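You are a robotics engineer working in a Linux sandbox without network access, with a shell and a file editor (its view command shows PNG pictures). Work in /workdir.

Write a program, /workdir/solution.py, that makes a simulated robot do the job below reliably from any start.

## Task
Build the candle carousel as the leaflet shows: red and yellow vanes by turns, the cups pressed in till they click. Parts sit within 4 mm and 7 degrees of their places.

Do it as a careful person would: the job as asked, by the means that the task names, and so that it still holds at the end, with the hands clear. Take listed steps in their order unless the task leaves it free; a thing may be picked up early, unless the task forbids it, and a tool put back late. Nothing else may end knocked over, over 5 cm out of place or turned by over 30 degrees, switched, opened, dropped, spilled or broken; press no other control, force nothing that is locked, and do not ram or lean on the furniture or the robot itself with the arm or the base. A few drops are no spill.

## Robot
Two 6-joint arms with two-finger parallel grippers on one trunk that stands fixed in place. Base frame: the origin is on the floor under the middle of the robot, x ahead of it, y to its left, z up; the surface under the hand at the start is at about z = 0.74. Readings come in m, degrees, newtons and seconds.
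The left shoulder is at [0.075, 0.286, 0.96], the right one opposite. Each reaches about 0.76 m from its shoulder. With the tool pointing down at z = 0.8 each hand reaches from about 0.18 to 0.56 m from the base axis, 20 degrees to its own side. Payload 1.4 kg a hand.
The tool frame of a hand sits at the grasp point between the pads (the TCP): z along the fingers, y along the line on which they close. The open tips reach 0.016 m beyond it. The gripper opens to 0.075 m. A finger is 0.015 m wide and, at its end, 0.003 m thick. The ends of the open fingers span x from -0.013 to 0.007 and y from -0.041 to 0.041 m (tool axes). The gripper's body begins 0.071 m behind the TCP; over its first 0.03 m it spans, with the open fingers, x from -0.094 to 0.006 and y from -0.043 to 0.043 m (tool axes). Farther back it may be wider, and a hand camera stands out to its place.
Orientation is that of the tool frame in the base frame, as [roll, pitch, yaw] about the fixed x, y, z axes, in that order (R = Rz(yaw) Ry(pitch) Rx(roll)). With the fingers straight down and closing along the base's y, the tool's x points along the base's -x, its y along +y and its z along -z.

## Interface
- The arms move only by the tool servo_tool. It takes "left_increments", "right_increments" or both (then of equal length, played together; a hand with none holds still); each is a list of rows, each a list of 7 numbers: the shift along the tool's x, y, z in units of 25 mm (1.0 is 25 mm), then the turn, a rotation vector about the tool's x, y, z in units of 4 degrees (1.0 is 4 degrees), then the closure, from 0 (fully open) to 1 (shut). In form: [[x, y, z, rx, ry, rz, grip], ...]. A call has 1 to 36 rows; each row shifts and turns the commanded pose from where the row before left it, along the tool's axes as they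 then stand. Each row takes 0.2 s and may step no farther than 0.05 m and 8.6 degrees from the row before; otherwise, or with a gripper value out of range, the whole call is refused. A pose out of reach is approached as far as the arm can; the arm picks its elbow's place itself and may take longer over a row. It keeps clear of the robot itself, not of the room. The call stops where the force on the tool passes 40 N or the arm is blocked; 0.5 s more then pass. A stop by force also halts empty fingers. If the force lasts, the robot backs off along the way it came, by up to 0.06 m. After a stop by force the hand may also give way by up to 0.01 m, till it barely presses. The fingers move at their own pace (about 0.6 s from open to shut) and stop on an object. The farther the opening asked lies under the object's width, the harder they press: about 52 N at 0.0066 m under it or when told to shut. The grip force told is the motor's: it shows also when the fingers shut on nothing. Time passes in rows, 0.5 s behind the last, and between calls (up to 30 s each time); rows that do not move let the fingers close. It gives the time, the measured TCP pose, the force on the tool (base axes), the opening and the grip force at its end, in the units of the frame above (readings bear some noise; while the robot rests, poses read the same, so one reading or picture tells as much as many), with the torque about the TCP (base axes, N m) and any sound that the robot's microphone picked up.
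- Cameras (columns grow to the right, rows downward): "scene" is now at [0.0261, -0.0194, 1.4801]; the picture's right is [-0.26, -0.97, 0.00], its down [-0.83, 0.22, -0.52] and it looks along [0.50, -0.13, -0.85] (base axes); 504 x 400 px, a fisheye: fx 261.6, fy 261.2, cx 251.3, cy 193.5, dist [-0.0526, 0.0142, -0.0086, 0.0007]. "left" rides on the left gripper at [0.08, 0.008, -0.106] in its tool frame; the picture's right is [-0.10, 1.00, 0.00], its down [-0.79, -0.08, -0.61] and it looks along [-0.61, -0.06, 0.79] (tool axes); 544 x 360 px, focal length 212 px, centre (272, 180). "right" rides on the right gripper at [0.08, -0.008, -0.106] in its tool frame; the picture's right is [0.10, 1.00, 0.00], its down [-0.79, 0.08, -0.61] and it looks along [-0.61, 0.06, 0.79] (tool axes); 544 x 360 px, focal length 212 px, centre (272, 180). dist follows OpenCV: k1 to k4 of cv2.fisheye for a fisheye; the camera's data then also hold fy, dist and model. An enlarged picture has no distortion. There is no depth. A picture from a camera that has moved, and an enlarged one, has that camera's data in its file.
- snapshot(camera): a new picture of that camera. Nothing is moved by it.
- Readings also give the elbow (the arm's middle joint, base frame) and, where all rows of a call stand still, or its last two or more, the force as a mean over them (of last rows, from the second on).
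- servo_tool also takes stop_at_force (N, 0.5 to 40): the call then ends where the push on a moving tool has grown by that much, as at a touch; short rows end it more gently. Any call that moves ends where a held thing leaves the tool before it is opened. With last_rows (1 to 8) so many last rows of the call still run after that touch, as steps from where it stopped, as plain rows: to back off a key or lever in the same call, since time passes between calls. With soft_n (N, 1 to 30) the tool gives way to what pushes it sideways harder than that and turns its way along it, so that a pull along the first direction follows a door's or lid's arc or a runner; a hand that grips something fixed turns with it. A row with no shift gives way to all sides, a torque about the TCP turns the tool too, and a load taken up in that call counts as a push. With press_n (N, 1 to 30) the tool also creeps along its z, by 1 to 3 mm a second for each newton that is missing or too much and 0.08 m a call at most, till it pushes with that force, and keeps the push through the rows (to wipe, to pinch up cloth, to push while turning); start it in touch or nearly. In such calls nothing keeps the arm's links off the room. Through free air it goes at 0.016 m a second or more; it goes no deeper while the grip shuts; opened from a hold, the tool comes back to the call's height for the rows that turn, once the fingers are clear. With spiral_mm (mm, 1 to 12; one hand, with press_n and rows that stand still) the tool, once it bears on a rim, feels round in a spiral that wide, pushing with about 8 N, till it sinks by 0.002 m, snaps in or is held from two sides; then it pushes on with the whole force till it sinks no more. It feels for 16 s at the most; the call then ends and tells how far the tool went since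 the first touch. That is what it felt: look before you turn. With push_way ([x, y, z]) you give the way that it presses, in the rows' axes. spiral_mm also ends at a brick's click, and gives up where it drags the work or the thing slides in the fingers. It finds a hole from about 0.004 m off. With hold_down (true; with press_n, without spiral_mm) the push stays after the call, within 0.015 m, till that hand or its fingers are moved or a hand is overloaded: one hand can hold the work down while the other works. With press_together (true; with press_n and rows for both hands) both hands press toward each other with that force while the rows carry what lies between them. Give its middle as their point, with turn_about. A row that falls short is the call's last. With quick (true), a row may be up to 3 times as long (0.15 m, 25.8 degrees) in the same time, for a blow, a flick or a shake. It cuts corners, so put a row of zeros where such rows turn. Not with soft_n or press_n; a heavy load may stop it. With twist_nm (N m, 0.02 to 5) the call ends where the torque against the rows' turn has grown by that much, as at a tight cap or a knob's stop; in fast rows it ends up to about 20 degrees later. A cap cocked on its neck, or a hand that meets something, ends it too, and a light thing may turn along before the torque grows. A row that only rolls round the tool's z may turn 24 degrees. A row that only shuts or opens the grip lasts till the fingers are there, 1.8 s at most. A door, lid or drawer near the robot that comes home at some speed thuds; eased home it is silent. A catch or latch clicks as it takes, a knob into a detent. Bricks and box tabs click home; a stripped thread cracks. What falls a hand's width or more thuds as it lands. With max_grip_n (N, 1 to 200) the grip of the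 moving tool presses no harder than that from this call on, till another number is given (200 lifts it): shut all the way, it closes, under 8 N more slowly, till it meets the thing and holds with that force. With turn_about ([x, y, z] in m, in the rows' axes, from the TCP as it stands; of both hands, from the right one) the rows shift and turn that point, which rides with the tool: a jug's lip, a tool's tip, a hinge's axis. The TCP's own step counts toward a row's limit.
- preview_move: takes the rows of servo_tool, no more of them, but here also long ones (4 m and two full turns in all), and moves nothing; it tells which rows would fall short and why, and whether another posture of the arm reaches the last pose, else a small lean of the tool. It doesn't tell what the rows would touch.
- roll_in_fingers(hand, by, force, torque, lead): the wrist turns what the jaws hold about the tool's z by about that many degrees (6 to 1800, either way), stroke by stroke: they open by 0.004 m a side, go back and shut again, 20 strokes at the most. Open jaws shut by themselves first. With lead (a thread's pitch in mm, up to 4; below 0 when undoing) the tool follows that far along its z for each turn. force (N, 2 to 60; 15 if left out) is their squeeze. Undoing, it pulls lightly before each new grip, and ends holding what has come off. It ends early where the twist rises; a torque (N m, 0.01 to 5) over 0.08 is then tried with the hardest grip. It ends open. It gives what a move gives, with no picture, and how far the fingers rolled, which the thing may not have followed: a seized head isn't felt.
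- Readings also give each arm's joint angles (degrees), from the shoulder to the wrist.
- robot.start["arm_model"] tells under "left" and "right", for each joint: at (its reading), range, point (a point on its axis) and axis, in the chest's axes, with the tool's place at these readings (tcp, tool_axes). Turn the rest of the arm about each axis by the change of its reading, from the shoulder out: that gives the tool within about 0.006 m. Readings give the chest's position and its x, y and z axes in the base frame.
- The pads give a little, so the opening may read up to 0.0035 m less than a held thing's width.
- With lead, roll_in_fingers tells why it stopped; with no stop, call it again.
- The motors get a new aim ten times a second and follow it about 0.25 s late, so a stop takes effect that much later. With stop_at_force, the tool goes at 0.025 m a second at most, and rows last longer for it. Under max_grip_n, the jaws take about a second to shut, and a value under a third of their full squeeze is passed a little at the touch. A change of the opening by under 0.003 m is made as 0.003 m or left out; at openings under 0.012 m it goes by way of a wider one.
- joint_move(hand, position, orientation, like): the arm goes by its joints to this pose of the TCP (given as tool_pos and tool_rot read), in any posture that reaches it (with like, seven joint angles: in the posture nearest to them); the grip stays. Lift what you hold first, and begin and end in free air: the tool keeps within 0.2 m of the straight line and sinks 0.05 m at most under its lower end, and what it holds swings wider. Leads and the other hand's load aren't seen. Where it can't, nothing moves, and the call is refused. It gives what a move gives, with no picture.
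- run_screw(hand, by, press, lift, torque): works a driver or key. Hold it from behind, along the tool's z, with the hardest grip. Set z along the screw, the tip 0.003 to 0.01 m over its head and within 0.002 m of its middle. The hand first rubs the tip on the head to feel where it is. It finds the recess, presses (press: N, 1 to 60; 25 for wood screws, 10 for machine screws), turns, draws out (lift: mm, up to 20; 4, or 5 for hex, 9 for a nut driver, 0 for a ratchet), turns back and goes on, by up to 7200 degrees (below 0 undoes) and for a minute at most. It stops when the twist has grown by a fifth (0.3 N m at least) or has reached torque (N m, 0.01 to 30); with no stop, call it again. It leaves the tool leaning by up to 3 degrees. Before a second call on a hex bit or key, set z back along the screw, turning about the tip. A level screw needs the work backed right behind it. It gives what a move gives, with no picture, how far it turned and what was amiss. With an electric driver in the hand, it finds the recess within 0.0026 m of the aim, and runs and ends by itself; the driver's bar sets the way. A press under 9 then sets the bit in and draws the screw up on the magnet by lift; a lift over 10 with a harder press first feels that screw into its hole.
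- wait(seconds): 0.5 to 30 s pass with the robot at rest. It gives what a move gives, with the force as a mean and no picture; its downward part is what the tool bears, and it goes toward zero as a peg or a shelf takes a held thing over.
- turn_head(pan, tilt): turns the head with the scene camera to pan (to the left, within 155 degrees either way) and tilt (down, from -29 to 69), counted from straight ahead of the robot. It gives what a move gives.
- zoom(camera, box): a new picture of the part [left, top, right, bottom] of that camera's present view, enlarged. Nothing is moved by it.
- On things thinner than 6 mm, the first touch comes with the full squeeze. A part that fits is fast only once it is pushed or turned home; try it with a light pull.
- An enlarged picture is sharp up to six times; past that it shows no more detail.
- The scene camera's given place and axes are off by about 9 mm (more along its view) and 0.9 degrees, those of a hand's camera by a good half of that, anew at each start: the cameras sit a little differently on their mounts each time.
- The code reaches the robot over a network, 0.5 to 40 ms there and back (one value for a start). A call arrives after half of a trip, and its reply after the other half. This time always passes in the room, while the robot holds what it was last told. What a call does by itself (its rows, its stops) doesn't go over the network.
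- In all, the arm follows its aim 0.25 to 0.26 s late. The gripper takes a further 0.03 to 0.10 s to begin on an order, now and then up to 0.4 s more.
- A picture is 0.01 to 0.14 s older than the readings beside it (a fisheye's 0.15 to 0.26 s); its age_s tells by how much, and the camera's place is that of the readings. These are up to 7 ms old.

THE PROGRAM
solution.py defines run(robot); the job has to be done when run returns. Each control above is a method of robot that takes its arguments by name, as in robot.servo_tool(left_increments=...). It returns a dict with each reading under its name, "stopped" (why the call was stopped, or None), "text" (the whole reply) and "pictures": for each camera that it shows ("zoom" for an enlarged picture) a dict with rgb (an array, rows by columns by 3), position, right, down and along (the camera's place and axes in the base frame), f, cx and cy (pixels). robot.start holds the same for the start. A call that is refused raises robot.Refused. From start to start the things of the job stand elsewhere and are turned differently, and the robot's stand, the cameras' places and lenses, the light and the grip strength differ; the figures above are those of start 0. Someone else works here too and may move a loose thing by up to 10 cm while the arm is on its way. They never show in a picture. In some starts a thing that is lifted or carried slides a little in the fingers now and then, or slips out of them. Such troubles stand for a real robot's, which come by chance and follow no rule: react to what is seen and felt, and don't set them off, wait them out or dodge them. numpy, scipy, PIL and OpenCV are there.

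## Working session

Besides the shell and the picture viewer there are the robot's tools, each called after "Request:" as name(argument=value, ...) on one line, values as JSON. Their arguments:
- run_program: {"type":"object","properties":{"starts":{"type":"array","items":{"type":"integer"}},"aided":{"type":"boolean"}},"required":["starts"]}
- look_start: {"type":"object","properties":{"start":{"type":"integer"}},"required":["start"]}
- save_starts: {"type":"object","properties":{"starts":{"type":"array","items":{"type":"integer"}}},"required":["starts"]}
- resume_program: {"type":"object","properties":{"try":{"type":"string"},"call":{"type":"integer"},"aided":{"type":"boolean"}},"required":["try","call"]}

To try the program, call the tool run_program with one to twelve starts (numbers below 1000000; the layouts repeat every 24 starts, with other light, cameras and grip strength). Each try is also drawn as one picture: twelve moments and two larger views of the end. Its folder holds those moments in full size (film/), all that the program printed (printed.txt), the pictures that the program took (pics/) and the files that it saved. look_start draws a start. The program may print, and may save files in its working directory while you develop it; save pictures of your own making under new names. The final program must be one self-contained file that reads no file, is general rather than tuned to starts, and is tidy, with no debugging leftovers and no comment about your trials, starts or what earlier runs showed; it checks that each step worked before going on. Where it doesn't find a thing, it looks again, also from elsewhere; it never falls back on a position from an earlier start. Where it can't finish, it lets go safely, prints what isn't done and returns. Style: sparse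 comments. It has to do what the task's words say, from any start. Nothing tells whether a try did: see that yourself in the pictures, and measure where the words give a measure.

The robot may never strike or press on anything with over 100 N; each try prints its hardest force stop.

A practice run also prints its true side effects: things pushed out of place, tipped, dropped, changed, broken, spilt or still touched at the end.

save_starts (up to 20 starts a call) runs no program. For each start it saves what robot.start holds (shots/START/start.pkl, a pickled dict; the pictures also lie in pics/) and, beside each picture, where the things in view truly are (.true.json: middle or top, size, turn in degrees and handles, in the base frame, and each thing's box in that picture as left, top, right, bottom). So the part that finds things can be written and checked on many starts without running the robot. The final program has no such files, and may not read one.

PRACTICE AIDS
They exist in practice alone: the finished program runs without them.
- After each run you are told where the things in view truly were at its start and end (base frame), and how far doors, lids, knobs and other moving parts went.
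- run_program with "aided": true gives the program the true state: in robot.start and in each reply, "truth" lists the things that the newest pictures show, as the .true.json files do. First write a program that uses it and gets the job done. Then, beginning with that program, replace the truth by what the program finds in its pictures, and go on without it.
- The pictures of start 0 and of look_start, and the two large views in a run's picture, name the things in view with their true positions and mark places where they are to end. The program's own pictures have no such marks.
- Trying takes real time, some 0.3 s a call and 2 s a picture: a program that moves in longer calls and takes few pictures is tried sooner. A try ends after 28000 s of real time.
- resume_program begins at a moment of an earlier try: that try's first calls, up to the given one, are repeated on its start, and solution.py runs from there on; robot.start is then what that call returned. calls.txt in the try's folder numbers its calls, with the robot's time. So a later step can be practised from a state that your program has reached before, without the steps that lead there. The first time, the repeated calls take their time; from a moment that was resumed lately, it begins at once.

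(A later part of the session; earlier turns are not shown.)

Request:
run_program(starts=[54,91,48,49,52,55,57,59,61,63,65,51])

```text
start 54: the program ran to its end; ended at 1690 s after 1094 calls; force stops 0; side effects: none; picture: runs/042_start54/film.png
truly, at the start (base frame, m): carousel base middle [0.494, -0.006, 0.789], turned -77.0 degrees; carousel turntable middle [0.406, -0.489, 0.836], turned -69.0 degrees; peg pumpkin middle [0.339, -0.309, 0.765], turned 18.0 degrees; slim candle middle [0.467, 0.344, 0.787], turned -87.0 degrees; peg pumpkin middle [0.403, -0.366, 0.765], turned 145.0 degrees; slim candle middle [0.47, 0.269, 0.787], turned -87.0 degrees; peg pumpkin middle [0.429, -0.245, 0.754], turned -108.0 degrees; slim candle middle [0.473, 0.194, 0.787], turned -87.0 degrees; fan hub middle [0.365, -0.21, 0.764], turned -83.0 degrees; red leaf vane middle [0.545, 0.464, 0.747], turned -11.0 degrees; yellow leaf vane middle [0.579, 0.198, 0.767], turned 3.0 degrees; red leaf vane middle [0.576, 0.273, 0.767], turned 3.0 degrees; yellow leaf vane middle [0.772, -0.174, 0.747], turned 26.0 degrees; red leaf vane middle [0.607, -0.296, 0.766], turned -6.0 degrees; yellow leaf vane middle [0.713, -0.336, 0.747], turned -64.0 degrees; candle cup middle [0.354, 0.432, 0.757], turned 133.0 degrees
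truly, at the end (base frame, m): carousel base middle [0.494, -0.006, 0.789], turned -77.0 degrees; carousel turntable middle [0.494, -0.007, 0.862], turned -13.0 degrees; peg pumpkin middle [0.503, 0.033, 0.793], turned 16.0 degrees; slim candle middle [0.523, 0.085, 0.808], turned -40.0 degrees; peg pumpkin middle [0.455, -0.019, 0.793], turned 91.0 degrees; slim candle middle [0.401, -0.028, 0.808], turned -116.0 degrees; peg pumpkin middle [0.525, -0.034, 0.793], turned 158.0 degrees; slim candle middle [0.559, -0.077, 0.808], turned -116.0 degrees; fan hub middle [0.494, -0.006, 0.965], turned -104.0 degrees; red leaf vane middle [0.511, 0.066, 0.963], turned 76.0 degrees; yellow leaf vane middle [0.476, -0.078, 0.963], turned -104.0 degrees; red leaf vane middle [0.547, -0.058, 0.963], turned -44.0 degrees; yellow leaf vane middle [0.441, 0.045, 0.963], turned 136.0 degrees; red leaf vane middle [0.423, -0.027, 0.963], turned -164.0 degrees; yellow leaf vane middle [0.565, 0.014, 0.963], turned 16.0 degrees; candle cup middle [0.559, -0.077, 0.766], turned 8.0 degrees
the left arm was stopped on its way (stopped in row 7 (left hand): the held thing left the tool; the commanded pose is now the measured one)
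the left arm was stopped on its way (stopped in row 6 (left hand): the held thing left the tool; the commanded pose is now the measured one)
the right hand was stopped (it met something)
{'turntable': 1, 'pumpkin': 3, 'cup': 3, 'candle': 3, 'hub': 1, 'red vane': 3, 'yellow vane': 3} cpu 218

start 91: the program ran to its end; ended at 2470 s after 1388 calls; force stops 0; side effects: none; picture: runs/042_start91/film.png
truly, at the start (base frame, m): carousel base middle [0.541, -0.013, 0.789], turned -31.0 degrees; carousel turntable middle [0.372, -0.475, 0.836], turned 166.0 degrees; peg pumpkin middle [0.497, -0.528, 0.765], turned 36.0 degrees; slim candle middle [0.472, 0.371, 0.787], turned -89.0 degrees; peg pumpkin middle [0.325, -0.157, 0.765], turned 112.0 degrees; slim candle middle [0.474, 0.296, 0.787], turned -89.0 degrees; peg pumpkin middle [0.369, -0.363, 0.765], turned 66.0 degrees; slim candle middle [0.475, 0.221, 0.787], turned -89.0 degrees; fan hub middle [0.362, -0.233, 0.764], turned 8.0 degrees; red leaf vane middle [0.589, 0.452, 0.747], turned 3.0 degrees; yellow leaf vane middle [0.582, 0.223, 0.767], turned 2.0 degrees; red leaf vane middle [0.58, 0.298, 0.767], turned 2.0 degrees; yellow leaf vane middle [0.619, -0.225, 0.766], turned 0.0 degrees; red leaf vane middle [0.619, -0.3, 0.766], turned 0.0 degrees; yellow leaf vane middle [0.813, -0.343, 0.747], turned -141.0 degrees; candle cup middle [0.355, 0.396, 0.757], turned 77.0 degrees
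truly, at the end (base frame, m): carousel base middle [0.541, -0.013, 0.789], turned -31.0 degrees; carousel turntable middle [0.541, -0.013, 0.862], turned 3.0 degrees; peg pumpkin middle [0.577, -0.031, 0.793], turned 146.0 degrees; slim candle middle [0.492, -0.095, 0.808], turned -100.0 degrees; peg pumpkin middle [0.538, 0.028, 0.793], turned -167.0 degrees; slim candle middle [0.637, -0.014, 0.808], turned 169.0 degrees; peg pumpkin middle [0.506, -0.036, 0.793], turned 85.0 degrees; slim candle middle [0.494, 0.071, 0.808], turned 180.0 degrees; fan hub middle [0.541, -0.013, 0.965], turned 155.0 degrees; red leaf vane middle [0.473, 0.018, 0.963], turned 155.0 degrees; yellow leaf vane middle [0.48, -0.056, 0.963], turned -145.0 degrees; red leaf vane middle [0.601, 0.03, 0.963], turned 35.0 degrees; yellow leaf vane middle [0.608, -0.044, 0.963], turned -25.0 degrees; red leaf vane middle [0.548, -0.087, 0.963], turned -85.0 degrees; yellow leaf vane middle [0.813, -0.343, 0.747], turned -141.0 degrees; candle cup middle [0.492, -0.096, 0.766], turned 35.0 degrees
the turntable isn't where it was
the turntable doesn't show where it should
the turntable doesn't show where it should
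the turntable doesn't show where it should
the red vane doesn't show where it should
the red vane isn't where it should be in the fingers
the fingers missed the red vane
the red vane isn't where it was
the red vane isn't where it was
the red vane isn't where it was
the red vane isn't where it was
the red vane isn't where it was
the red vane isn't where it was
the red vane isn't where it was
the red vane isn't where it was
the red vane isn't where it was
the red vane isn't where it was
there is no way to bring the yellow vane to its place
there is no way to bring the yellow vane to its place
there is no way to bring the yellow vane to its place
there is no way to bring the yellow vane to its place
{'turntable': 1, 'pumpkin': 3, 'cup': 3, 'candle': 3, 'hub': 1, 'red vane': 3, 'yellow vane': 2} cpu 617

start 48: the program ran to its end; ended at 1525 s after 961 calls; force stops 0; side effects: none; picture: runs/042_start48/film.png
truly, at the start (base frame, m): carousel base middle [0.453, 0.001, 0.789], turned -74.0 degrees; carousel turntable middle [0.32, -0.41, 0.836], turned 138.0 degrees; peg pumpkin middle [0.412, -0.248, 0.765], turned -86.0 degrees; slim candle middle [0.402, 0.355, 0.787], turned -90.0 degrees; peg pumpkin middle [0.326, -0.275, 0.765], turned -177.0 degrees; slim candle middle [0.402, 0.28, 0.787], turned -90.0 degrees; peg pumpkin middle [0.308, -0.197, 0.765], turned 26.0 degrees; slim candle middle [0.402, 0.205, 0.787], turned -90.0 degrees; fan hub middle [0.548, -0.479, 0.764], turned -73.0 degrees; red leaf vane middle [0.57, 0.422, 0.747], turned -168.0 degrees; yellow leaf vane middle [0.508, 0.205, 0.767], turned 0.0 degrees; red leaf vane middle [0.508, 0.28, 0.767], turned 0.0 degrees; yellow leaf vane middle [0.58, -0.21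, 0.757], turned 179.0 degrees; red leaf vane middle [0.623, -0.311, 0.747], turned 23.0 degrees; yellow leaf vane middle [0.569, -0.375, 0.766], turned 0.0 degrees; candle cup middle [0.309, 0.453, 0.757], turned -99.0 degrees
truly, at the end (base frame, m): carousel base middle [0.453, 0.001, 0.789], turned -74.0 degrees; carousel turntable middle [0.453, 0.001, 0.862], turned -152.0 degrees; peg pumpkin middle [0.471, -0.036, 0.793], turned -14.0 degrees; slim candle middle [0.361, -0.026, 0.808], turned -132.0 degrees; peg pumpkin middle [0.412, 0.003, 0.793], turned -127.0 degrees; slim candle middle [0.522, -0.065, 0.808], turned -16.0 degrees; peg pumpkin middle [0.474, 0.036, 0.793], turned 4.0 degrees; slim candle middle [0.475, 0.095, 0.808], turned 148.0 degrees; fan hub middle [0.453, 0.001, 0.965], turned 12.0 degrees; red leaf vane middle [0.404, 0.056, 0.963], turned 132.0 degrees; yellow leaf vane middle [0.502, -0.054, 0.963], turned -48.0 degrees; red leaf vane middle [0.525, 0.016, 0.963], turned 12.0 degrees; yellow leaf vane middle [0.38, -0.014, 0.963], turned -168.0 degrees; red leaf vane middle [0.43, -0.07, 0.963], turned -108.0 degrees; yellow leaf vane middle [0.476, 0.071, 0.963], turned 72.0 degrees; candle cup middle [0.475, 0.095, 0.766], turned 98.0 degrees
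{'turntable': 1, 'pumpkin': 3, 'cup': 3, 'candle': 3, 'hub': 1, 'red vane': 3, 'yellow vane': 3} cpu 215

start 49: the program ran to its end; ended at 1676 s after 1037 calls; force stops 0; side effects: none; picture: runs/042_start49/film.png
truly, at the start (base frame, m): carousel base middle [0.485, -0.026, 0.789], turned -101.0 degrees; carousel turntable middle [0.312, -0.461, 0.836], turned 31.0 degrees; peg pumpkin middle [0.327, -0.304, 0.765], turned 83.0 degrees; slim candle middle [0.431, 0.341, 0.787], turned -88.0 degrees; peg pumpkin middle [0.291, -0.213, 0.765], turned 126.0 degrees; slim candle middle [0.433, 0.266, 0.787], turned -88.0 degrees; peg pumpkin middle [0.357, -0.218, 0.765], turned 12.0 degrees; slim candle middle [0.436, 0.192, 0.787], turned -88.0 degrees; fan hub middle [0.453, -0.501, 0.764], turned 160.0 degrees; red leaf vane middle [0.551, 0.382, 0.751], turned -39.0 degrees; yellow leaf vane middle [0.542, 0.195, 0.767], turned 2.0 degrees; red leaf vane middle [0.54, 0.27, 0.767], turned 2.0 degrees; yellow leaf vane middle [0.616, -0.262, 0.766], turned -17.0 degrees; red leaf vane middle [0.595, -0.334, 0.766], turned -17.0 degrees; candle cup middle [0.27, 0.423, 0.757], turned 172.0 degrees; candle cup middle [0.282, 0.315, 0.757], turned -106.0 degrees
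truly, at the end (base frame, m): carousel base middle [0.485, -0.026, 0.789], turned -101.0 degrees; carousel turntable middle [0.485, -0.026, 0.862], turned -153.0 degrees; peg pumpkin middle [0.507, 0.008, 0.793], turned 92.0 degrees; slim candle middle [0.549, 0.046, 0.808], turned -60.0 degrees; peg pumpkin middle [0.445, -0.024, 0.793], turned -172.0 degrees; slim candle middle [0.391, -0.007, 0.808], turned -130.0 degrees; peg pumpkin middle [0.503, -0.063, 0.793], turned 42.0 degrees; slim candle middle [0.516, -0.117, 0.808], turned -102.0 degrees; fan hub middle [0.485, -0.026, 0.965], turned -165.0 degrees; red leaf vane middle [0.466, -0.097, 0.963], turned -105.0 degrees; yellow leaf vane middle [0.414, -0.045, 0.963], turned -165.0 degrees; red leaf vane middle [0.433, 0.027, 0.963], turned 135.0 degrees; yellow leaf vane middle [0.537, -0.079, 0.963], turned -45.0 degrees; red leaf vane middle [0.557, -0.007, 0.963], turned 14.0 degrees; yellow leaf vane middle [0.505, 0.045, 0.963], turned 75.0 degrees; candle cup middle [0.391, -0.007, 0.766], turned -4.0 degrees
the cup isn't where it was
{'turntable': 1, 'pumpkin': 3, 'cup': 3, 'candle': 3, 'hub': 1, 'red vane': 3, 'yellow vane': 3} cpu 251

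start 52: the program ran to its end; ended at 1709 s after 1090 calls; force stops 0; side effects: none; picture: runs/042_start52/film.png
truly, at the start (base frame, m): carousel base middle [0.464, 0.084, 0.789], turned -84.0 degrees; carousel turntable middle [0.374, -0.392, 0.836], turned -102.0 degrees; peg pumpkin middle [0.289, -0.199, 0.765], turned 138.0 degrees; slim candle middle [0.438, 0.442, 0.787], turned -88.0 degrees; peg pumpkin middle [0.679, -0.341, 0.765], turned 66.0 degrees; slim candle middle [0.44, 0.367, 0.787], turned -88.0 degrees; peg pumpkin middle [0.469, -0.259, 0.775], turned -97.0 degrees; slim candle middle [0.443, 0.292, 0.787], turned -88.0 degrees; fan hub middle [0.362, -0.124, 0.764], turned -160.0 degrees; red leaf vane middle [0.497, 0.545, 0.747], turned 24.0 degrees; yellow leaf vane middle [0.549, 0.295, 0.767], turned 2.0 degrees; red leaf vane middle [0.547, 0.37, 0.767], turned 2.0 degrees; yellow leaf vane middle [0.599, -0.123, 0.766], turned -7.0 degrees; red leaf vane middle [0.59, -0.198, 0.766], turned -7.0 degrees; yellow leaf vane middle [0.49, -0.432, 0.747], turned -64.0 degrees; candle cup middle [0.289, 0.564, 0.757], turned 83.0 degrees
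truly, at the end (base frame, m): carousel base middle [0.464, 0.084, 0.789], turned -84.0 degrees; carousel turntable middle [0.465, 0.084, 0.862], turned -67.0 degrees; peg pumpkin middle [0.502, 0.099, 0.793], turned 44.0 degrees; slim candle middle [0.503, 0.172, 0.808], turned -65.0 degrees; peg pumpkin middle [0.432, 0.109, 0.793], turned 32.0 degrees; slim candle middle [0.369, 0.074, 0.808], turned -143.0 degrees; peg pumpkin middle [0.459, 0.044, 0.793], turned -17.0 degrees; slim candle middle [0.521, 0.007, 0.808], turned -14.0 degrees; fan hub middle [0.465, 0.084, 0.965], turned -15.0 degrees; red leaf vane middle [0.393, 0.103, 0.963], turned 165.0 degrees; yellow leaf vane middle [0.536, 0.065, 0.963], turned -15.0 degrees; red leaf vane middle [0.484, 0.013, 0.963], turned -75.0 degrees; yellow leaf vane middle [0.413, 0.031, 0.963], turned -135.0 degrees; red leaf vane middle [0.517, 0.137, 0.963], turned 45.0 degrees; yellow leaf vane middle [0.445, 0.156, 0.963], turned 105.0 degrees; candle cup middle [0.369, 0.074, 0.766], turned -91.0 degrees
{'turntable': 1, 'pumpkin': 3, 'cup': 3, 'candle': 3, 'hub': 1, 'red vane': 3, 'yellow vane': 3} cpu 194

start 55: the program ran to its end; ended at 2108 s after 1259 calls; force stops 0; side effects: none; picture: runs/042_start55/film.png
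truly, at the start (base frame, m): carousel base middle [0.514, 0.033, 0.789], turned -88.0 degrees; carousel turntable middle [0.388, -0.433, 0.836], turned 157.0 degrees; peg pumpkin middle [0.548, -0.431, 0.765], turned -2.0 degrees; slim candle middle [0.526, 0.403, 0.787], turned -116.0 degrees; peg pumpkin middle [0.687, -0.141, 0.765], turned 109.0 degrees; slim candle middle [0.494, 0.335, 0.787], turned -116.0 degrees; peg pumpkin middle [0.366, -0.246, 0.755], turned 176.0 degrees; slim candle middle [0.461, 0.268, 0.787], turned -116.0 degrees; fan hub middle [0.297, -0.195, 0.764], turned -149.0 degrees; red leaf vane middle [0.622, 0.356, 0.767], turned -26.0 degrees; yellow leaf vane middle [0.556, 0.221, 0.767], turned -26.0 degrees; red leaf vane middle [0.589, 0.288, 0.767], turned -26.0 degrees; yellow leaf vane middle [0.558, -0.136, 0.766], turned 1.0 degrees; red leaf vane middle [0.559, -0.211, 0.766], turned 1.0 degrees; yellow leaf vane middle [0.711, -0.259, 0.747], turned 69.0 degrees; candle cup middle [0.363, 0.521, 0.757], turned -174.0 degrees
truly, at the end (base frame, m): carousel base middle [0.596, 0.046, 0.789], turned -88.0 degrees; carousel turntable middle [0.596, 0.046, 0.862], turned 5.0 degrees; peg pumpkin middle [0.633, 0.029, 0.793], turned 175.0 degrees; slim candle middle [0.5, 0.042, 0.808], turned -157.0 degrees; peg pumpkin middle [0.563, 0.023, 0.793], turned 161.0 degrees; slim candle middle [0.64, 0.131, 0.808], turned -100.0 degrees; peg pumpkin middle [0.592, 0.087, 0.793], turned 16.0 degrees; slim candle middle [0.647, -0.035, 0.808], turned -166.0 degrees; fan hub middle [0.596, 0.046, 0.965], turned -156.0 degrees; red leaf vane middle [0.656, 0.003, 0.963], turned -36.0 degrees; yellow leaf vane middle [0.588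, -0.028, 0.963], turned -96.0 degrees; red leaf vane middle [0.603, 0.12, 0.963], turned 84.0 degrees; yellow leaf vane middle [0.663, 0.076, 0.963], turned 24.0 degrees; red leaf vane middle [0.528, 0.016, 0.963], turned -156.0 degrees; yellow leaf vane middle [0.536, 0.09, 0.963], turned 144.0 degrees; candle cup middle [0.5, 0.042, 0.766], turned 115.0 degrees
the red vane sticks in its board
the red vane sticks in its board
{'turntable': 1, 'pumpkin': 3, 'cup': 3, 'candle': 3, 'hub': 1, 'red vane': 3, 'yellow vane': 3} cpu 277

start 57: the program ran to its end; ended at 1973 s after 1171 calls; force stops 0; side effects: none; picture: runs/042_start57/film.png
truly, at the start (base frame, m): carousel base middle [0.51, -0.007, 0.789], turned -79.0 degrees; carousel turntable middle [0.385, -0.405, 0.836], turned -90.0 degrees; peg pumpkin middle [0.321, -0.104, 0.765], turned -60.0 degrees; slim candle middle [0.511, 0.339, 0.787], turned -87.0 degrees; peg pumpkin middle [0.517, -0.547, 0.765], turned 174.0 degrees; slim candle middle [0.515, 0.264, 0.787], turned -87.0 degrees; peg pumpkin middle [0.383, -0.514, 0.765], turned -100.0 degrees; slim candle middle [0.518, 0.19, 0.787], turned -87.0 degrees; fan hub middle [0.349, -0.249, 0.764], turned 47.0 degrees; red leaf vane middle [0.55, 0.473, 0.748], turned 65.0 degrees; yellow leaf vane middle [0.625, 0.195, 0.767], turned 3.0 degrees; red leaf vane middle [0.621, 0.27, 0.767], turned 3.0 degrees; yellow leaf vane middle [0.66, -0.234, 0.766], turned 5.0 degrees; red leaf vane middle [0.666, -0.309, 0.766], turned 5.0 degrees; yellow leaf vane middle [0.678, -0.39, 0.758], turned -167.0 degrees; candle cup middle [0.381, 0.321, 0.757], turned 29.0 degrees
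truly, at the end (base frame, m): carousel base middle [0.51, -0.007, 0.789], turned -79.0 degrees; carousel turntable middle [0.511, -0.006, 0.862], turned -4.0 degrees; peg pumpkin middle [0.545, -0.029, 0.793], turned -89.0 degrees; slim candle middle [0.416, -0.024, 0.808], turned -150.0 degrees; peg pumpkin middle [0.474, -0.024, 0.793], turned -125.0 degrees; slim candle middle [0.542, 0.084, 0.808], turned -46.0 degrees; peg pumpkin middle [0.514, 0.035, 0.793], turned -88.0 degrees; slim candle middle [0.573, -0.08, 0.808], turned -89.0 degrees; fan hub middle [0.511, -0.006, 0.965], turned -89.0 degrees; red leaf vane middle [0.447, -0.044, 0.963], turned -149.0 degrees; yellow leaf vane middle [0.512, -0.08, 0.963], turned -89.0 degrees; red leaf vane middle [0.51, 0.068, 0.963], turned 91.0 degrees; yellow leaf vane middle [0.574, 0.031, 0.963], turned 31.0 degrees; red leaf vane middle [0.575, -0.043, 0.963], turned -29.0 degrees; yellow leaf vane middle [0.446, 0.03, 0.963], turned 151.0 degrees; candle cup middle [0.542, 0.084, 0.766], turned 1.0 degrees
the pumpkin isn't where it was
the left hand doesn't reach that far
{'turntable': 1, 'pumpkin': 3, 'cup': 3, 'candle': 3, 'hub': 1, 'red vane': 3, 'yellow vane': 3} cpu 308

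start 59: the program ran to its end; ended at 1733 s after 1033 calls; force stops 0; side effects: none; picture: runs/042_start59/film.png
truly, at the start (base frame, m): carousel base middle [0.514, 0.038, 0.789], turned -64.0 degrees; carousel turntable middle [0.354, -0.458, 0.836], turned 83.0 degrees; peg pumpkin middle [0.311, -0.256, 0.765], turned -135.0 degrees; slim candle middle [0.421, 0.417, 0.787], turned -88.0 degrees; peg pumpkin middle [0.496, -0.413, 0.765], turned 177.0 degrees; slim candle middle [0.423, 0.342, 0.787], turned -88.0 degrees; peg pumpkin middle [0.376, -0.271, 0.765], turned 46.0 degrees; slim candle middle [0.426, 0.267, 0.787], turned -88.0 degrees; fan hub middle [0.377, -0.18, 0.764], turned -67.0 degrees; red leaf vane middle [0.527, 0.42, 0.767], turned 2.0 degrees; yellow leaf vane middle [0.532, 0.27, 0.767], turned 2.0 degrees; red leaf vane middle [0.53, 0.345, 0.767], turned 2.0 degrees; yellow leaf vane middle [0.569, -0.175, 0.766], turned 0.0 degrees; red leaf vane middle [0.569, -0.25, 0.766], turned 0.0 degrees; yellow leaf vane middle [0.69, -0.34, 0.747], turned 121.0 degrees; candle cup middle [0.324, 0.446, 0.756], turned -128.0 degrees
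truly, at the end (base frame, m): carousel base middle [0.514, 0.038, 0.789], turned -64.0 degrees; carousel turntable middle [0.514, 0.038, 0.862], turned 99.0 degrees; peg pumpkin middle [0.54, 0.006, 0.793], turned -121.0 degrees; slim candle middle [0.429, -0.005, 0.808], turned -132.0 degrees; peg pumpkin middle [0.474, 0.032, 0.793], turned -166.0 degrees; slim candle middle [0.594, -0.015, 0.808], turned -33.0 degrees; peg pumpkin middle [0.529, 0.077, 0.793], turned 68.0 degrees; slim candle middle [0.52, 0.134, 0.808], turned 166.0 degrees; fan hub middle [0.514, 0.038, 0.965], turned 118.0 degrees; red leaf vane middle [0.553, 0.102, 0.963], turned 58.0 degrees; yellow leaf vane middle [0.588, 0.037, 0.963], turned -2.0 degrees; red leaf vane middle [0.549, -0.027, 0.963], turned -62.0 degrees; yellow leaf vane middle [0.475, -0.025, 0.963], turned -122.0 degrees; red leaf vane middle [0.44, 0.041, 0.963], turned 178.0 degrees; yellow leaf vane middle [0.479, 0.104, 0.963], turned 118.0 degrees; candle cup middle [0.594, -0.015, 0.766], turned -104.0 degrees
{'turntable': 1, 'pumpkin': 3, 'cup': 3, 'candle': 3, 'hub': 1, 'red vane': 3, 'yellow vane': 3} cpu 257

start 61: the program ran to its end; ended at 1598 s after 990 calls; force stops 0; side effects: none; picture: runs/042_start61/film.png
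truly, at the start (base frame, m): carousel base middle [0.488, -0.006, 0.789], turned -105.0 degrees; carousel turntable middle [0.359, -0.364, 0.836], turned 27.0 degrees; peg pumpkin middle [0.36, -0.493, 0.765], turned -71.0 degrees; slim candle middle [0.452, 0.355, 0.787], turned -90.0 degrees; peg pumpkin middle [0.443, -0.269, 0.754], turned -165.0 degrees; slim candle middle [0.452, 0.28, 0.787], turned -90.0 degrees; peg pumpkin middle [0.528, -0.526, 0.765], turned -98.0 degrees; slim candle middle [0.452, 0.205, 0.787], turned -90.0 degrees; fan hub middle [0.369, -0.216, 0.764], turned -77.0 degrees; red leaf vane middle [0.579, 0.466, 0.747], turned -20.0 degrees; yellow leaf vane middle [0.558, 0.205, 0.767], turned 0.0 degrees; red leaf vane middle [0.558, 0.28, 0.767], turned 0.0 degrees; yellow leaf vane middle [0.608, -0.229, 0.766], turned -2.0 degrees; red leaf vane middle [0.605, -0.304, 0.766], turned -2.0 degrees; candle cup middle [0.383, 0.439, 0.757], turned 149.0 degrees; candle cup middle [0.326, 0.348, 0.757], turned -21.0 degrees
truly, at the end (base frame, m): carousel base middle [0.488, -0.006, 0.789], turned -105.0 degrees; carousel turntable middle [0.488, -0.006, 0.862], turned 94.0 degrees; peg pumpkin middle [0.506, 0.031, 0.793], turned -70.0 degrees; slim candle middle [0.556, 0.061, 0.808], turned -82.0 degrees; peg pumpkin middle [0.511, -0.04, 0.793], turned -166.0 degrees; slim candle middle [0.512, -0.099, 0.808], turned -47.0 degrees; peg pumpkin middle [0.447, -0.01, 0.793], turned -83.0 degrees; slim candle middle [0.396, 0.019, 0.808], turned 146.0 degrees; fan hub middle [0.488, -0.006, 0.965], turned 38.0 degrees; red leaf vane middle [0.547, 0.039, 0.963], turned 38.0 degrees; yellow leaf vane middle [0.557, -0.035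, 0.963], turned -22.0 degrees; red leaf vane middle [0.498, -0.08, 0.963], turned -82.0 degrees; yellow leaf vane middle [0.43, -0.052, 0.963], turned -142.0 degrees; red leaf vane middle [0.42, 0.022, 0.963], turned 158.0 degrees; yellow leaf vane middle [0.478, 0.067, 0.963], turned 98.0 degrees; candle cup middle [0.395, 0.019, 0.766], turned -24.0 degrees
{'turntable': 1, 'pumpkin': 3, 'cup': 3, 'candle': 3, 'hub': 1, 'red vane': 3, 'yellow vane': 3} cpu 216

start 63: the program ran to its end; ended at 1631 s after 998 calls; force stops 0; side effects: none; picture: runs/042_start63/film.png
truly, at the start (base frame, m): carousel base middle [0.448, 0.07, 0.789], turned -91.0 degrees; carousel turntable middle [0.304, -0.37, 0.836], turned 119.0 degrees; peg pumpkin middle [0.499, -0.466, 0.765], turned -152.0 degrees; slim candle middle [0.357, 0.4, 0.787], turned -89.0 degrees; peg pumpkin middle [0.236, -0.112, 0.765], turned -143.0 degrees; slim candle middle [0.358, 0.326, 0.787], turned -89.0 degrees; peg pumpkin middle [0.49, -0.394, 0.765], turned 37.0 degrees; slim candle middle [0.36, 0.251, 0.787], turned -89.0 degrees; fan hub middle [0.303, -0.225, 0.764], turned -84.0 degrees; red leaf vane middle [0.539, 0.485, 0.747], turned -61.0 degrees; yellow leaf vane middle [0.467, 0.253, 0.767], turned 2.0 degrees; red leaf vane middle [0.465, 0.328, 0.767], turned 2.0 degrees; yellow leaf vane middle [0.55, -0.139, 0.766], turned -2.0 degrees; red leaf vane middle [0.547, -0.214, 0.766], turned -2.0 degrees; yellow leaf vane middle [0.618, -0.364, 0.747], turned -122.0 degrees; candle cup middle [0.263, 0.499, 0.757], turned -144.0 degrees
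truly, at the end (base frame, m): carousel base middle [0.448, 0.07, 0.789], turned -91.0 degrees; carousel turntable middle [0.448, 0.069, 0.862], turned -133.0 degrees; peg pumpkin middle [0.409, 0.057, 0.793], turned -130.0 degrees; slim candle middle [0.352, 0.071, 0.808], turned 107.0 degrees; peg pumpkin middle [0.458, 0.109, 0.793], turned -158.0 degrees; slim candle middle [0.495, -0.014, 0.808], turned -22.0 degrees; peg pumpkin middle [0.479, 0.042, 0.793], turned 109.0 degrees; slim candle middle [0.497, 0.152, 0.808], turned -149.0 degrees; fan hub middle [0.448, 0.069, 0.965], turned 19.0 degrees; red leaf vane middle [0.392, 0.117, 0.963], turned 139.0 degrees; yellow leaf vane middle [0.504, 0.021, 0.963], turned -41.0 degrees; red leaf vane middle [0.435, -0.003, 0.963], turned -100.0 degrees; yellow leaf vane middle [0.378, 0.045, 0.963], turned -160.0 degrees; red leaf vane middle [0.518, 0.094, 0.963], turned 19.0 degrees; yellow leaf vane middle [0.462, 0.142, 0.963], turned 79.0 degrees; candle cup middle [0.497, 0.152, 0.766], turned 44.0 degrees
the hub isn't where it was
{'turntable': 1, 'pumpkin': 3, 'cup': 3, 'candle': 3, 'hub': 1, 'red vane': 3, 'yellow vane': 3} cpu 230

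start 65: the program ran to its end; ended at 1775 s after 1089 calls; force stops 0; side effects: none; picture: runs/042_start65/film.png
truly, at the start (base frame, m): carousel base middle [0.49, 0.133, 0.789], turned -67.0 degrees; carousel turntable middle [0.365, -0.286, 0.836], turned -161.0 degrees; peg pumpkin middle [0.266, 0.199, 0.765], turned -59.0 degrees; slim candle middle [0.485, 0.531, 0.787], turned -85.0 degrees; peg pumpkin middle [0.296, -0.109, 0.765], turned 61.0 degrees; slim candle middle [0.491, 0.456, 0.787], turned -85.0 degrees; peg pumpkin middle [0.706, -0.315, 0.765], turned -37.0 degrees; slim candle middle [0.497, 0.381, 0.787], turned -85.0 degrees; fan hub middle [0.397, -0.105, 0.764], turned -72.0 degrees; red leaf vane middle [0.591, 0.539, 0.767], turned 5.0 degrees; yellow leaf vane middle [0.603, 0.39, 0.767], turned 5.0 degrees; red leaf vane middle [0.597, 0.464, 0.767], turned 5.0 degrees; yellow leaf vane middle [0.598, -0.074, 0.766], turned 2.0 degrees; red leaf vane middle [0.6, -0.148, 0.766], turned 2.0 degrees; yellow leaf vane middle [0.602, -0.223, 0.766], turned 2.0 degrees; candle cup middle [0.343, 0.505, 0.757], turned -12.0 degrees
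truly, at the end (base frame, m): carousel base middle [0.49, 0.133, 0.789], turned -67.0 degrees; carousel turntable middle [0.49, 0.134, 0.862], turned -147.0 degrees; peg pumpkin middle [0.449, 0.132, 0.793], turned -138.0 degrees; slim candle middle [0.502, 0.229, 0.808], turned -138.0 degrees; peg pumpkin middle [0.509, 0.17, 0.793], turned 122.0 degrees; slim candle middle [0.401, 0.096, 0.808], turned -148.0 degrees; peg pumpkin middle [0.512, 0.099, 0.793], turned 63.0 degrees; slim candle middle [0.567, 0.075, 0.808], turned -30.0 degrees; fan hub middle [0.49, 0.134, 0.965], turned -104.0 degrees; red leaf vane middle [0.437, 0.185, 0.963], turned 136.0 degrees; yellow leaf vane middle [0.544, 0.083, 0.963], turned -44.0 degrees; red leaf vane middle [0.472, 0.062, 0.963], turned -104.0 degrees; yellow leaf vane middle [0.419, 0.114, 0.963], turned -164.0 degrees; red leaf vane middle [0.561, 0.154, 0.963], turned 16.0 degrees; yellow leaf vane middle [0.509, 0.206, 0.963], turned 76.0 degrees; candle cup middle [0.502, 0.229, 0.766], turned -48.0 degrees
the red vane sticks in its board
{'turntable': 1, 'pumpkin': 3, 'cup': 3, 'candle': 3, 'hub': 1, 'red vane': 3, 'yellow vane': 3} cpu 230

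start 51: the program ran to its end; ended at 1625 s after 1021 calls; force stops 0; side effects: none; picture: runs/042_start51/film.png
truly, at the start (base frame, m): carousel base middle [0.482, 0.086, 0.789], turned -59.0 degrees; carousel turntable middle [0.374, -0.323, 0.836], turned 85.0 degrees; peg pumpkin middle [0.718, -0.291, 0.765], turned 107.0 degrees; slim candle middle [0.452, 0.455, 0.787], turned -90.0 degrees; peg pumpkin middle [0.506, -0.361, 0.765], turned 105.0 degrees; slim candle middle [0.452, 0.38, 0.787], turned -90.0 degrees; peg pumpkin middle [0.397, -0.183, 0.765], turned -175.0 degrees; slim candle middle [0.452, 0.305, 0.787], turned -90.0 degrees; fan hub middle [0.319, -0.137, 0.764], turned 47.0 degrees; red leaf vane middle [0.505, 0.574, 0.747], turned 161.0 degrees; yellow leaf vane middle [0.558, 0.305, 0.767], turned 0.0 degrees; red leaf vane middle [0.558, 0.38, 0.767], turned 0.0 degrees; yellow leaf vane middle [0.619, -0.125, 0.766], turned 0.0 degrees; red leaf vane middle [0.619, -0.2, 0.766], turned 0.0 degrees; yellow leaf vane middle [0.638, -0.381, 0.747], turned 12.0 degrees; candle cup middle [0.328, 0.498, 0.757], turned -178.0 degrees
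truly, at the end (base frame, m): carousel base middle [0.482, 0.086, 0.789], turned -59.0 degrees; carousel turntable middle [0.482, 0.086, 0.862], turned 95.0 degrees; peg pumpkin middle [0.506, 0.053, 0.793], turned 163.0 degrees; slim candle middle [0.481, 0.182, 0.808], turned 168.0 degrees; peg pumpkin middle [0.442, 0.083, 0.793], turned 33.0 degrees; slim candle middle [0.4, 0.037, 0.808], turned -128.0 degrees; peg pumpkin middle [0.5, 0.123, 0.793], turned 149.0 degrees; slim candle middle [0.566, 0.039, 0.808], turned -11.0 degrees; fan hub middle [0.482, 0.086, 0.965], turned 112.0 degrees; red leaf vane middle [0.528, 0.144, 0.963], turned 52.0 degrees; yellow leaf vane middle [0.555, 0.075, 0.963], turned -8.0 degrees; red leaf vane middle [0.409, 0.097, 0.963], turned 172.0 degrees; yellow leaf vane middle [0.436, 0.028, 0.963], turned -128.0 degrees; red leaf vane middle [0.509, 0.017, 0.963], turned -68.0 degrees; yellow leaf vane middle [0.455, 0.155, 0.963], turned 112.0 degrees; candle cup middle [0.481, 0.182, 0.766], turned 22.0 degrees
the fingers missed the red vane
{'turntable': 1, 'pumpkin': 3, 'cup': 3, 'candle': 3, 'hub': 1, 'red vane': 3, 'yellow vane': 3} cpu 203
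```

```bash
cd /workdir && cp -r src dev/src_042
grep -n "TROUBLE\|ROUTE\|SLEW\|CRANK\|closer\|closed\|changed\|gone" runs/042_start91/log.txt | cut -c1-190 | sed -n 1,200p | grep -v "pumpkin\| cup\|candle"
```

```text
8:69 93/186 ROUTE turntable 1.30 loose right 0.66 [-1.5 -0.3 121.3]  right 0.64 0 lean 49.95 49.99
9:71 97/193 closer turntable 0.04 [-21.5 -49.8 -1.5 -1.0 1.5 -3.5]
10:71 97/193 TROUBLE the turntable isn't where it was
14:78 103/214 ROUTE turntable 1.29 loose right 0.65 [0.3 1.5 121.3]  right 0.64 0 lean 50.34 50.00
15:80 107/225 closer turntable 0.50 [0.4 -28.0 4.0 -4.6 -0.1 2.3]
17:81 113/230 ROUTE turntable 1.29 loose right 0.65 [-1.5 0.3 121.3]  right 0.64 0 lean 49.97 50.00
18:83 117/237 closer turntable 0.53 [0.1 10.0 8.7 2.4 -4.6 1.3]
20:84 118/238 ROUTE turntable 1.30 loose right 0.66 [0.3 1.5 121.3]  right 0.64 0 lean 53.05 50.00
21:86 124/246 closer turntable 0.64 [1.4 3.9 2.5 0.4 4.1 -0.7]
23:91 132/253 closed turntable 18.50 20.40
26:97 137/266 ROUTE turntable 0.20 held right 0.00 [0.8 3.5 122.1]  right 0.20 0 lean 51.79 51.30
102:238 351/721 CRANK 20 20 18 left 0.70 [0.51 0.05 0.80] 52.59
127:296 449/937 TROUBLE the turntable doesn't show where it should
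132:309 469/989 CRANK 40 40 17 right 0.88 [0.51 -0.05 0.80] 55.54
151:352 533/1140 TROUBLE the turntable doesn't show where it should
171:384 586/1276 TROUBLE the turntable doesn't show where it should
343:713 1123/2331 ROUTE hub 2.20 loose right 1.50 [-2.0 -5.4 17.9]  right 0.70 0 lean 39.86 40.31
344:715 1129/2340 closer hub 0.70 [8.7 -4.0 11.7 0.6 -2.2 0.5]
346:716 1130/2343 ROUTE hub 1.38 loose right 0.81 [-0.4 -1.2 12.5]  right 0.57 0 lean 40.94 40.28
347:718 1131/2347 closer hub 0.72 [-0.1 -1.2 1.5 -0.2 -0.1 0.5]
349:723 1139/2358 closed hub 56.90 58.00
352:729 1145/2375 ROUTE hub 0.32 held right 0.00 [-0.6 -1.5 16.0]  right 0.32 0 lean 41.04 40.94
368:762 1191/2494 ROUTE red vane 1.17 loose right 0.82 [53.1 -2.2 28.5]  right 0.35 0 lean 64.10 63.87
369:764 1199/2509 closer red vane 0.50 [0.6 -3.2 2.2 0.2 -2.1 0.8]
371:773 1217/2529 closed red vane 2.00 1.50
377:780 1230/2556 ROUTE red vane 0.27 held right 0.00 [60.1 1.4 24.8]  right 0.27 0 lean 65.97 66.22
381:786 1242/2592 TROUBLE the red vane doesn't show where it should
392:797 1265/2648 ROUTE red vane 2.23 loose left 0.79 [-1.5 -0.0 33.5] meet right 0.28 0 lean 42.41 59.89
393:799 1271/2655 closer red vane 0.77 [-2.3 4.7 3.2 1.1 -0.3 0.3]
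395:806 1281/2667 closed red vane 4.40 4.80
398:812 1287/2681 ROUTE red vane 1.45 held left 0.00 [0.4 -0.1 31.2] meet right 0.28 0 lean 43.43 59.89
400:816 1306/2722 TROUBLE the red vane isn't where it should be in the fingers
410:832 1335/2802 ROUTE red vane 1.36 held left 0.00 [-2.5 -0.3 28.8] meet right 0.28 0 lean 30.67 59.86
413:841 1363/2856 closed red vane 2.00 1.50
416:849 1377/2882 ROUTE red vane 0.21 held right 0.00 [66.6 -4.2 29.3]  right 0.21 0 lean 50.31 60.97
435:887 1436/3014 ROUTE red vane 2.83 loose left 1.15 [2.5 0.0 36.5] meet right 0.44 0 lean 28.78 69.02
436:889 1442/3022 closer red vane 0.78 [-1.0 3.9 3.3 0.3 -0.2 0.1]
438:894 1450/3032 closed red vane 4.00 4.80
444:901 1463/3059 ROUTE red vane 1.59 held left 0.00 [8.3 -0.5 36.1] meet right 0.44 0 lean 29.53 69.02
447:916 1491/3114 closed red vane 0.00 1.50
448:916 1491/3114 TROUBLE the fingers missed the red vane
454:934 1520/3192 ROUTE red vane 1.65 held left 0.00 [7.5 5.2 27.8] meet right 0.44 0 lean 30.19 68.99
457:944 1540/3231 closed red vane 2.00 1.50
460:952 1552/3258 ROUTE red vane 0.36 held right 0.00 [56.7 -3.1 29.3]  right 0.36 0 lean 34.77 68.01
476:982 1595/3347 changed red vane
480:988 1607/3385 ROUTE red vane 5.08 loose left 2.88 [-6.3 0.0 27.8] meet right 0.96 -160 lean 69.06 63.95
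481:988 1607/3385 CRANK -160 -80 -11 right 0.81 [0.46 -0.07 0.97] 35.17
486:1010 1668/3489 ROUTE red vane 4.93 loose left 2.89 [-6.3 0.0 27.8] meet right 0.80 -80 lean 69.06 61.58
487:1010 1668/3489 CRANK -80 -80 -14 right 0.71 [0.53 -0.10 0.97] 26.57
491:1026 1710/3562 changed red vane
494:1032 1729/3597 ROUTE red vane 3.72 loose right 1.65 [93.6 0.4 26.9] meet left 0.59 0 lean 59.94 61.18
495:1035 1742/3611 closer red vane 0.36 [-3.3 -14.1 2.9 0.8 -2.4 1.1]
496:1035 1742/3611 TROUBLE the red vane isn't where it was
508:1043 1759/3653 ROUTE red vane 4.42 loose left 2.45 [72.6 24.1 13.0] meet right 0.31 0 lean 71.96 63.69
509:1045 1775/3674 closer red vane 0.20 [1.4 -3.6 12.4 -5.7 -3.8 6.0]
510:1045 1775/3674 TROUBLE the red vane isn't where it was
514:1056 1797/3718 ROUTE red vane 4.10 loose right 2.03 [93.6 0.4 26.9] meet left 0.59 0 lean 60.05 61.13
515:1059 1811/3735 closer red vane 0.36 [0.5 -13.9 -2.3 0.9 -2.5 0.6]
516:1059 1811/3735 TROUBLE the red vane isn't where it was
521:1088 1870/3841 ROUTE red vane 4.33 loose right 2.25 [93.6 0.4 26.9] meet left 0.59 0 lean 62.39 61.12
522:1091 1890/3864 closer red vane 0.22 [21.1 -17.9 -8.9 0.5 -4.2 -0.2]
523:1091 1890/3864 TROUBLE the red vane isn't where it was
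531:1102 1911/3919 ROUTE red vane 4.46 loose left 2.90 [-6.3 0.0 27.8] meet right 0.31 0 lean 65.01 63.69
532:1104 1928/3937 closer red vane 0.29 [-6.2 15.2 -4.4 -3.7 -1.7 -0.8]
533:1104 1928/3937 TROUBLE the red vane isn't where it was
537:1118 1949/3978 ROUTE red vane 4.67 loose right 2.58 [93.6 0.0 27.2] meet left 0.59 0 lean 66.31 61.11
538:1121 1965/3995 closer red vane 0.08 [-2.9 1.0 -4.1 -2.2 -2.8 0.4]
539:1121 1965/3995 TROUBLE the red vane isn't where it was
543:1132 1983/4036 ROUTE red vane 4.67 loose right 2.55 [93.4 0.9 26.7] meet left 0.59 0 lean 47.56 61.12
544:1135 2001/4054 closer red vane 0.28 [19.6 -24.9 -15.1 -1.7 0.4 -1.8]
545:1135 2001/4054 TROUBLE the red vane isn't where it was
549:1143 2018/4089 ROUTE red vane 2.77 loose left 1.14 [1.9 0.0 29.6] meet right 0.35 0 lean 76.37 66.96
550:1145 2028/4104 closer red vane 0.12 [-8.6 -11.2 -7.0 7.6 12.1 3.1]
551:1145 2028/4104 TROUBLE the red vane isn't where it was
555:1156 2047/4155 ROUTE red vane 2.65 loose left 1.15 [0.2 0.0 34.3] meet right 0.35 0 lean 51.66 66.94
556:1158 2065/4174 closer red vane 0.28 [-6.9 10.4 -6.8 0.0 8.8 -2.4]
557:1158 2065/4174 TROUBLE the red vane isn't where it was
561:1165 2082/4207 ROUTE red vane 3.32 loose left 1.70 [1.9 0.0 29.6] meet right 0.35 0 lean 75.32 66.95
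562:1167 2090/4219 closer red vane 0.12 [-8.5 -10.3 -4.7 4.7 9.0 2.3]
563:1167 2090/4219 TROUBLE the red vane isn't where it was
567:1178 2111/4264 ROUTE red vane 4.28 loose right 2.16 [93.4 0.9 26.7] meet left 0.59 0 lean 51.90 61.12
568:1181 2125/4285 closer red vane 0.40 [-2.5 -3.9 2.1 -0.3 -1.8 1.6]
570:1187 2135/4300 closed red vane 1.70 1.50
573:1193 2141/4315 ROUTE red vane 2.13 held right 0.00 [92.8 2.2 25.4] meet left 0.59 0 lean 52.01 61.12
576:1204 2167/4364 closed red vane 2.00 1.50
579:1212 2178/4387 ROUTE red vane 0.36 held left 0.00 [50.7 -7.9 31.9]  left 0.36 0 lean 75.45 61.24
597:1251 2240/4527 ROUTE yellow vane 1.91 loose right 0.78 [89.1 -2.2 28.5]  right 1.12 0 lean 63.14 63.96
598:1253 2247/4536 closer yellow vane 0.60 [0.1 -9.6 0.9 -1.0 -1.4 0.7]
600:1264 2264/4558 closed yellow vane 2.00 1.50
606:1271 2277/4587 ROUTE yellow vane 0.61 held right 0.00 [96.6 4.5 24.6]  right 0.61 0 lean 62.53 65.35
622:1305 2325/4700 ROUTE yellow vane 2.85 loose left 1.12 [0.2 -0.0 34.3] meet right 0.43 0 lean 18.88 75.24
623:1307 2332/4705 closer yellow vane 0.87 [-1.0 3.4 2.2 0.5 -0.4 -0.0]
625:1314 2343/4716 closed yellow vane 4.40 4.80
632:1322 2360/4747 ROUTE yellow vane 1.75 held left 0.00 [4.6 -0.3 30.8] meet right 0.51 0 lean 19.05 75.24
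635:1332 2381/4781 closed yellow vane 2.00 1.50
638:1340 2393/4803 ROUTE yellow vane 0.34 held right 0.00 [72.3 0.1 30.4]  right 0.34 0 lean 48.57 75.16
670:1369 2437/4902 TROUBLE there is no way to bring the yellow vane to its place
689:1374 2446/4922 TROUBLE there is no way to bring the yellow vane to its place
708:1379 2455/4942 TROUBLE there is no way to bring the yellow vane to its place
727:1384 2464/4963 TROUBLE there is no way to bring the yellow vane to its place
```

```bash
cd /workdir && sed -n 1,26p runs/042_start91/log.txt | cut -c1-200; sed -n 652,671p runs/042_start91/log.txt | cut -c1-200; cat dev/show.py dev/mont.py
```

```text
7 6/14 flat 0.84 [534.7 0.9 743.3]
7 6/14 flat 0.75 [481.3 310.6 747.3]
7 6/15 flat 0.78 [539.2 -287.4 742.4]
7 6/15 scenery [0.83 0.75 0.78] [2.0 0.4 -4.9 -0.2 -0.0 0.0]
42 55/123 carousel [0.81] [0.54 -0.00] [0.3]
68 92/184 carousel [0.80] [0.54 -0.00] [0.3]
69 93/185 CHECKPOINT 69 
69 93/186 ROUTE turntable 1.30 loose right 0.66 [-1.5 -0.3 121.3]  right 0.64 0 lean 49.95 49.99
71 97/193 closer turntable 0.04 [-21.5 -49.8 -1.5 -1.0 1.5 -3.5]
71 97/193 TROUBLE the turntable isn't where it was
76 101/207 carousel [0.81] [0.54 -0.00] [0.2]
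76 101/208 seated? turntable 0.03 188
78 103/213 CHECKPOINT 78 
78 103/214 ROUTE turntable 1.29 loose right 0.65 [0.3 1.5 121.3]  right 0.64 0 lean 50.34 50.00
80 107/225 closer turntable 0.50 [0.4 -28.0 4.0 -4.6 -0.1 2.3]
81 113/229 CHECKPOINT 81 
81 113/230 ROUTE turntable 1.29 loose right 0.65 [-1.5 0.3 121.3]  right 0.64 0 lean 49.97 50.00
83 117/237 closer turntable 0.53 [0.1 10.0 8.7 2.4 -4.6 1.3]
84 118/238 CHECKPOINT 84 
84 118/238 ROUTE turntable 1.30 loose right 0.66 [0.3 1.5 121.3]  right 0.64 0 lean 53.05 50.00
86 124/246 closer turntable 0.64 [1.4 3.9 2.5 0.4 4.1 -0.7]
90 130/251 at grasp [0.24 -0.91 -0.09 -0.04 0.05 0.15]
91 132/253 closed turntable 18.50 20.40
96 136/265 observe ['turntable'] [0.72] 5 0 [0.70 0.79] [221.0 202.0] [-0.7 0.6 -0.9 1.3 0.3 -0.2] cam [-0.7 -1.9 3.0 -1.0 -0.2 -0.3]
97 137/266 CHECKPOINT 97 
97 137/266 ROUTE turntable 0.20 held right 0.00 [0.8 3.5 122.1]  right 0.20 0 lean 51.79 51.30
1368 2433/4892 carousel [0.75 0.67 0.67 0.61 0.71 0.00 0.70 0.65 0.71 0.80 0.66 0.57 0.85 0.83 0.81 0.82 0.73] [0.54 -0.00] [0.2, 156.2, -145.6]
1369 2437/4896 CHECKPOINT 1369 
1369 2437/4898 slew? [0.85 -0.30 0.76] -50.00 None 8 8
1369 2437/4898 slew? [0.85 -0.30 0.76] -80.00 None 8 8
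1369 2437/4899 slew? [0.85 -0.30 0.76] -110.00 None 8 8
1369 2437/4899 slew? [0.85 -0.30 0.76] -140.00 None 8 8
1369 2437/4899 slew? [0.79 -0.34 0.75] -50.00 None 8 8
1369 2437/4900 slew? [0.79 -0.34 0.75] -80.00 None 8 8
1369 2437/4900 slew? [0.79 -0.34 0.75] -110.00 None 8 8
1369 2437/4900 slew? [0.79 -0.34 0.75] -140.00 None 8 8
1369 2437/4900 slew? [0.85 -0.30 0.76] 50.00 None 8 8
1369 2437/4901 slew? [0.85 -0.30 0.76] 80.00 None 8 8
1369 2437/4901 slew? [0.85 -0.30 0.76] 110.00 None 8 8
1369 2437/4901 slew? [0.85 -0.30 0.76] 140.00 None 8 8
1369 2437/4901 slew? [0.78 -0.35 0.74] -50.00 None 8 8
1369 2437/4901 slew? [0.78 -0.35 0.74] -80.00 None 8 8
1369 2437/4902 slew? [0.78 -0.35 0.74] -110.00 None 8 8
1369 2437/4902 slew? [0.78 -0.35 0.74] -140.00 None 8 8
1369 2437/4902 TROUBLE there is no way to bring the yellow vane to its place
1373 2437/4914 carousel [0.76 0.67 0.67 0.61 0.71 0.00 0.70 0.64 0.71 0.81 0.66 0.58 0.86 0.83 0.81 0.82 0.74] [0.54 -0.00] [0.2, 156.2, -145.7]
import sys,glob
sys.path.insert(0,'/workdir/dev')
from mont import mont
run=glob.glob('/workdir/runs/%s*'%sys.argv[1])[0]; cols=int(sys.argv[2]); sc=float(sys.argv[3])
fs=[f for n in sys.argv[4:] for f in sorted(glob.glob('%s/o%04d_%s.jpg'%(run,int(n.split('_')[0]),n.split('_')[1] if '_' in n else '*')))]
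mont(fs,'/tmp/m.png',cols,sc)
import sys
from PIL import Image, ImageDraw
def mont(files,out,cols=3,scale=1.0):
    ims=[Image.open(f).convert('RGB') for f in files]
    ims=[i.resize((int(i.width*scale),int(i.height*scale)),Image.LANCZOS) for i in ims]
    w=max(i.width for i in ims);h=max(i.height for i in ims)
    rows=(len(ims)+cols-1)//cols
    M=Image.new('RGB',(w*cols,h*rows))
    for k,(i,f) in enumerate(zip(ims,files)):
        ImageDraw.Draw(i).text((2,2),f.split('/')[-1][:-4],fill=(0,255,255))
        M.paste(i,((k%cols)*w,(k//cols)*h))
    M.save(out)
if __name__=='__main__':
    mont(sys.argv[3:],'/tmp/m.png',int(sys.argv[1]),float(sys.argv[2]))
def montd(items,out='/tmp/m.png',cols=3,scale=1.0):
    ims=[Image.fromarray(a) for n,a in items]
    ims=[i.resize((int(i.width*scale),int(i.height*scale)),Image.LANCZOS) for i in ims]
    w=max(i.width for i in ims);h=max(i.height for i in ims)
    rows=(len(ims)+cols-1)//cols
    M=Image.new('RGB',(w*cols,h*rows))
    for k,(i,(n,a)) in enumerate(zip(ims,items)):
        ImageDraw.Draw(i).text((2,2),str(n),fill=(0,255,255))
        M.paste(i,((k%cols)*w,(k//cols)*h))
    M.save(out)
```

```bash
cd /workdir/runs/042_start91 && python3 ../../dev/mont.py 3 1 o0071_0.jpg o0080_0.jpg o0083_0.jpg o1035_0.jpg o1045_0.jpg o1145_0.jpg o0786_0.jpg o0786_1.jpg o0816_0.jpg
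```

```text
(no output)
```

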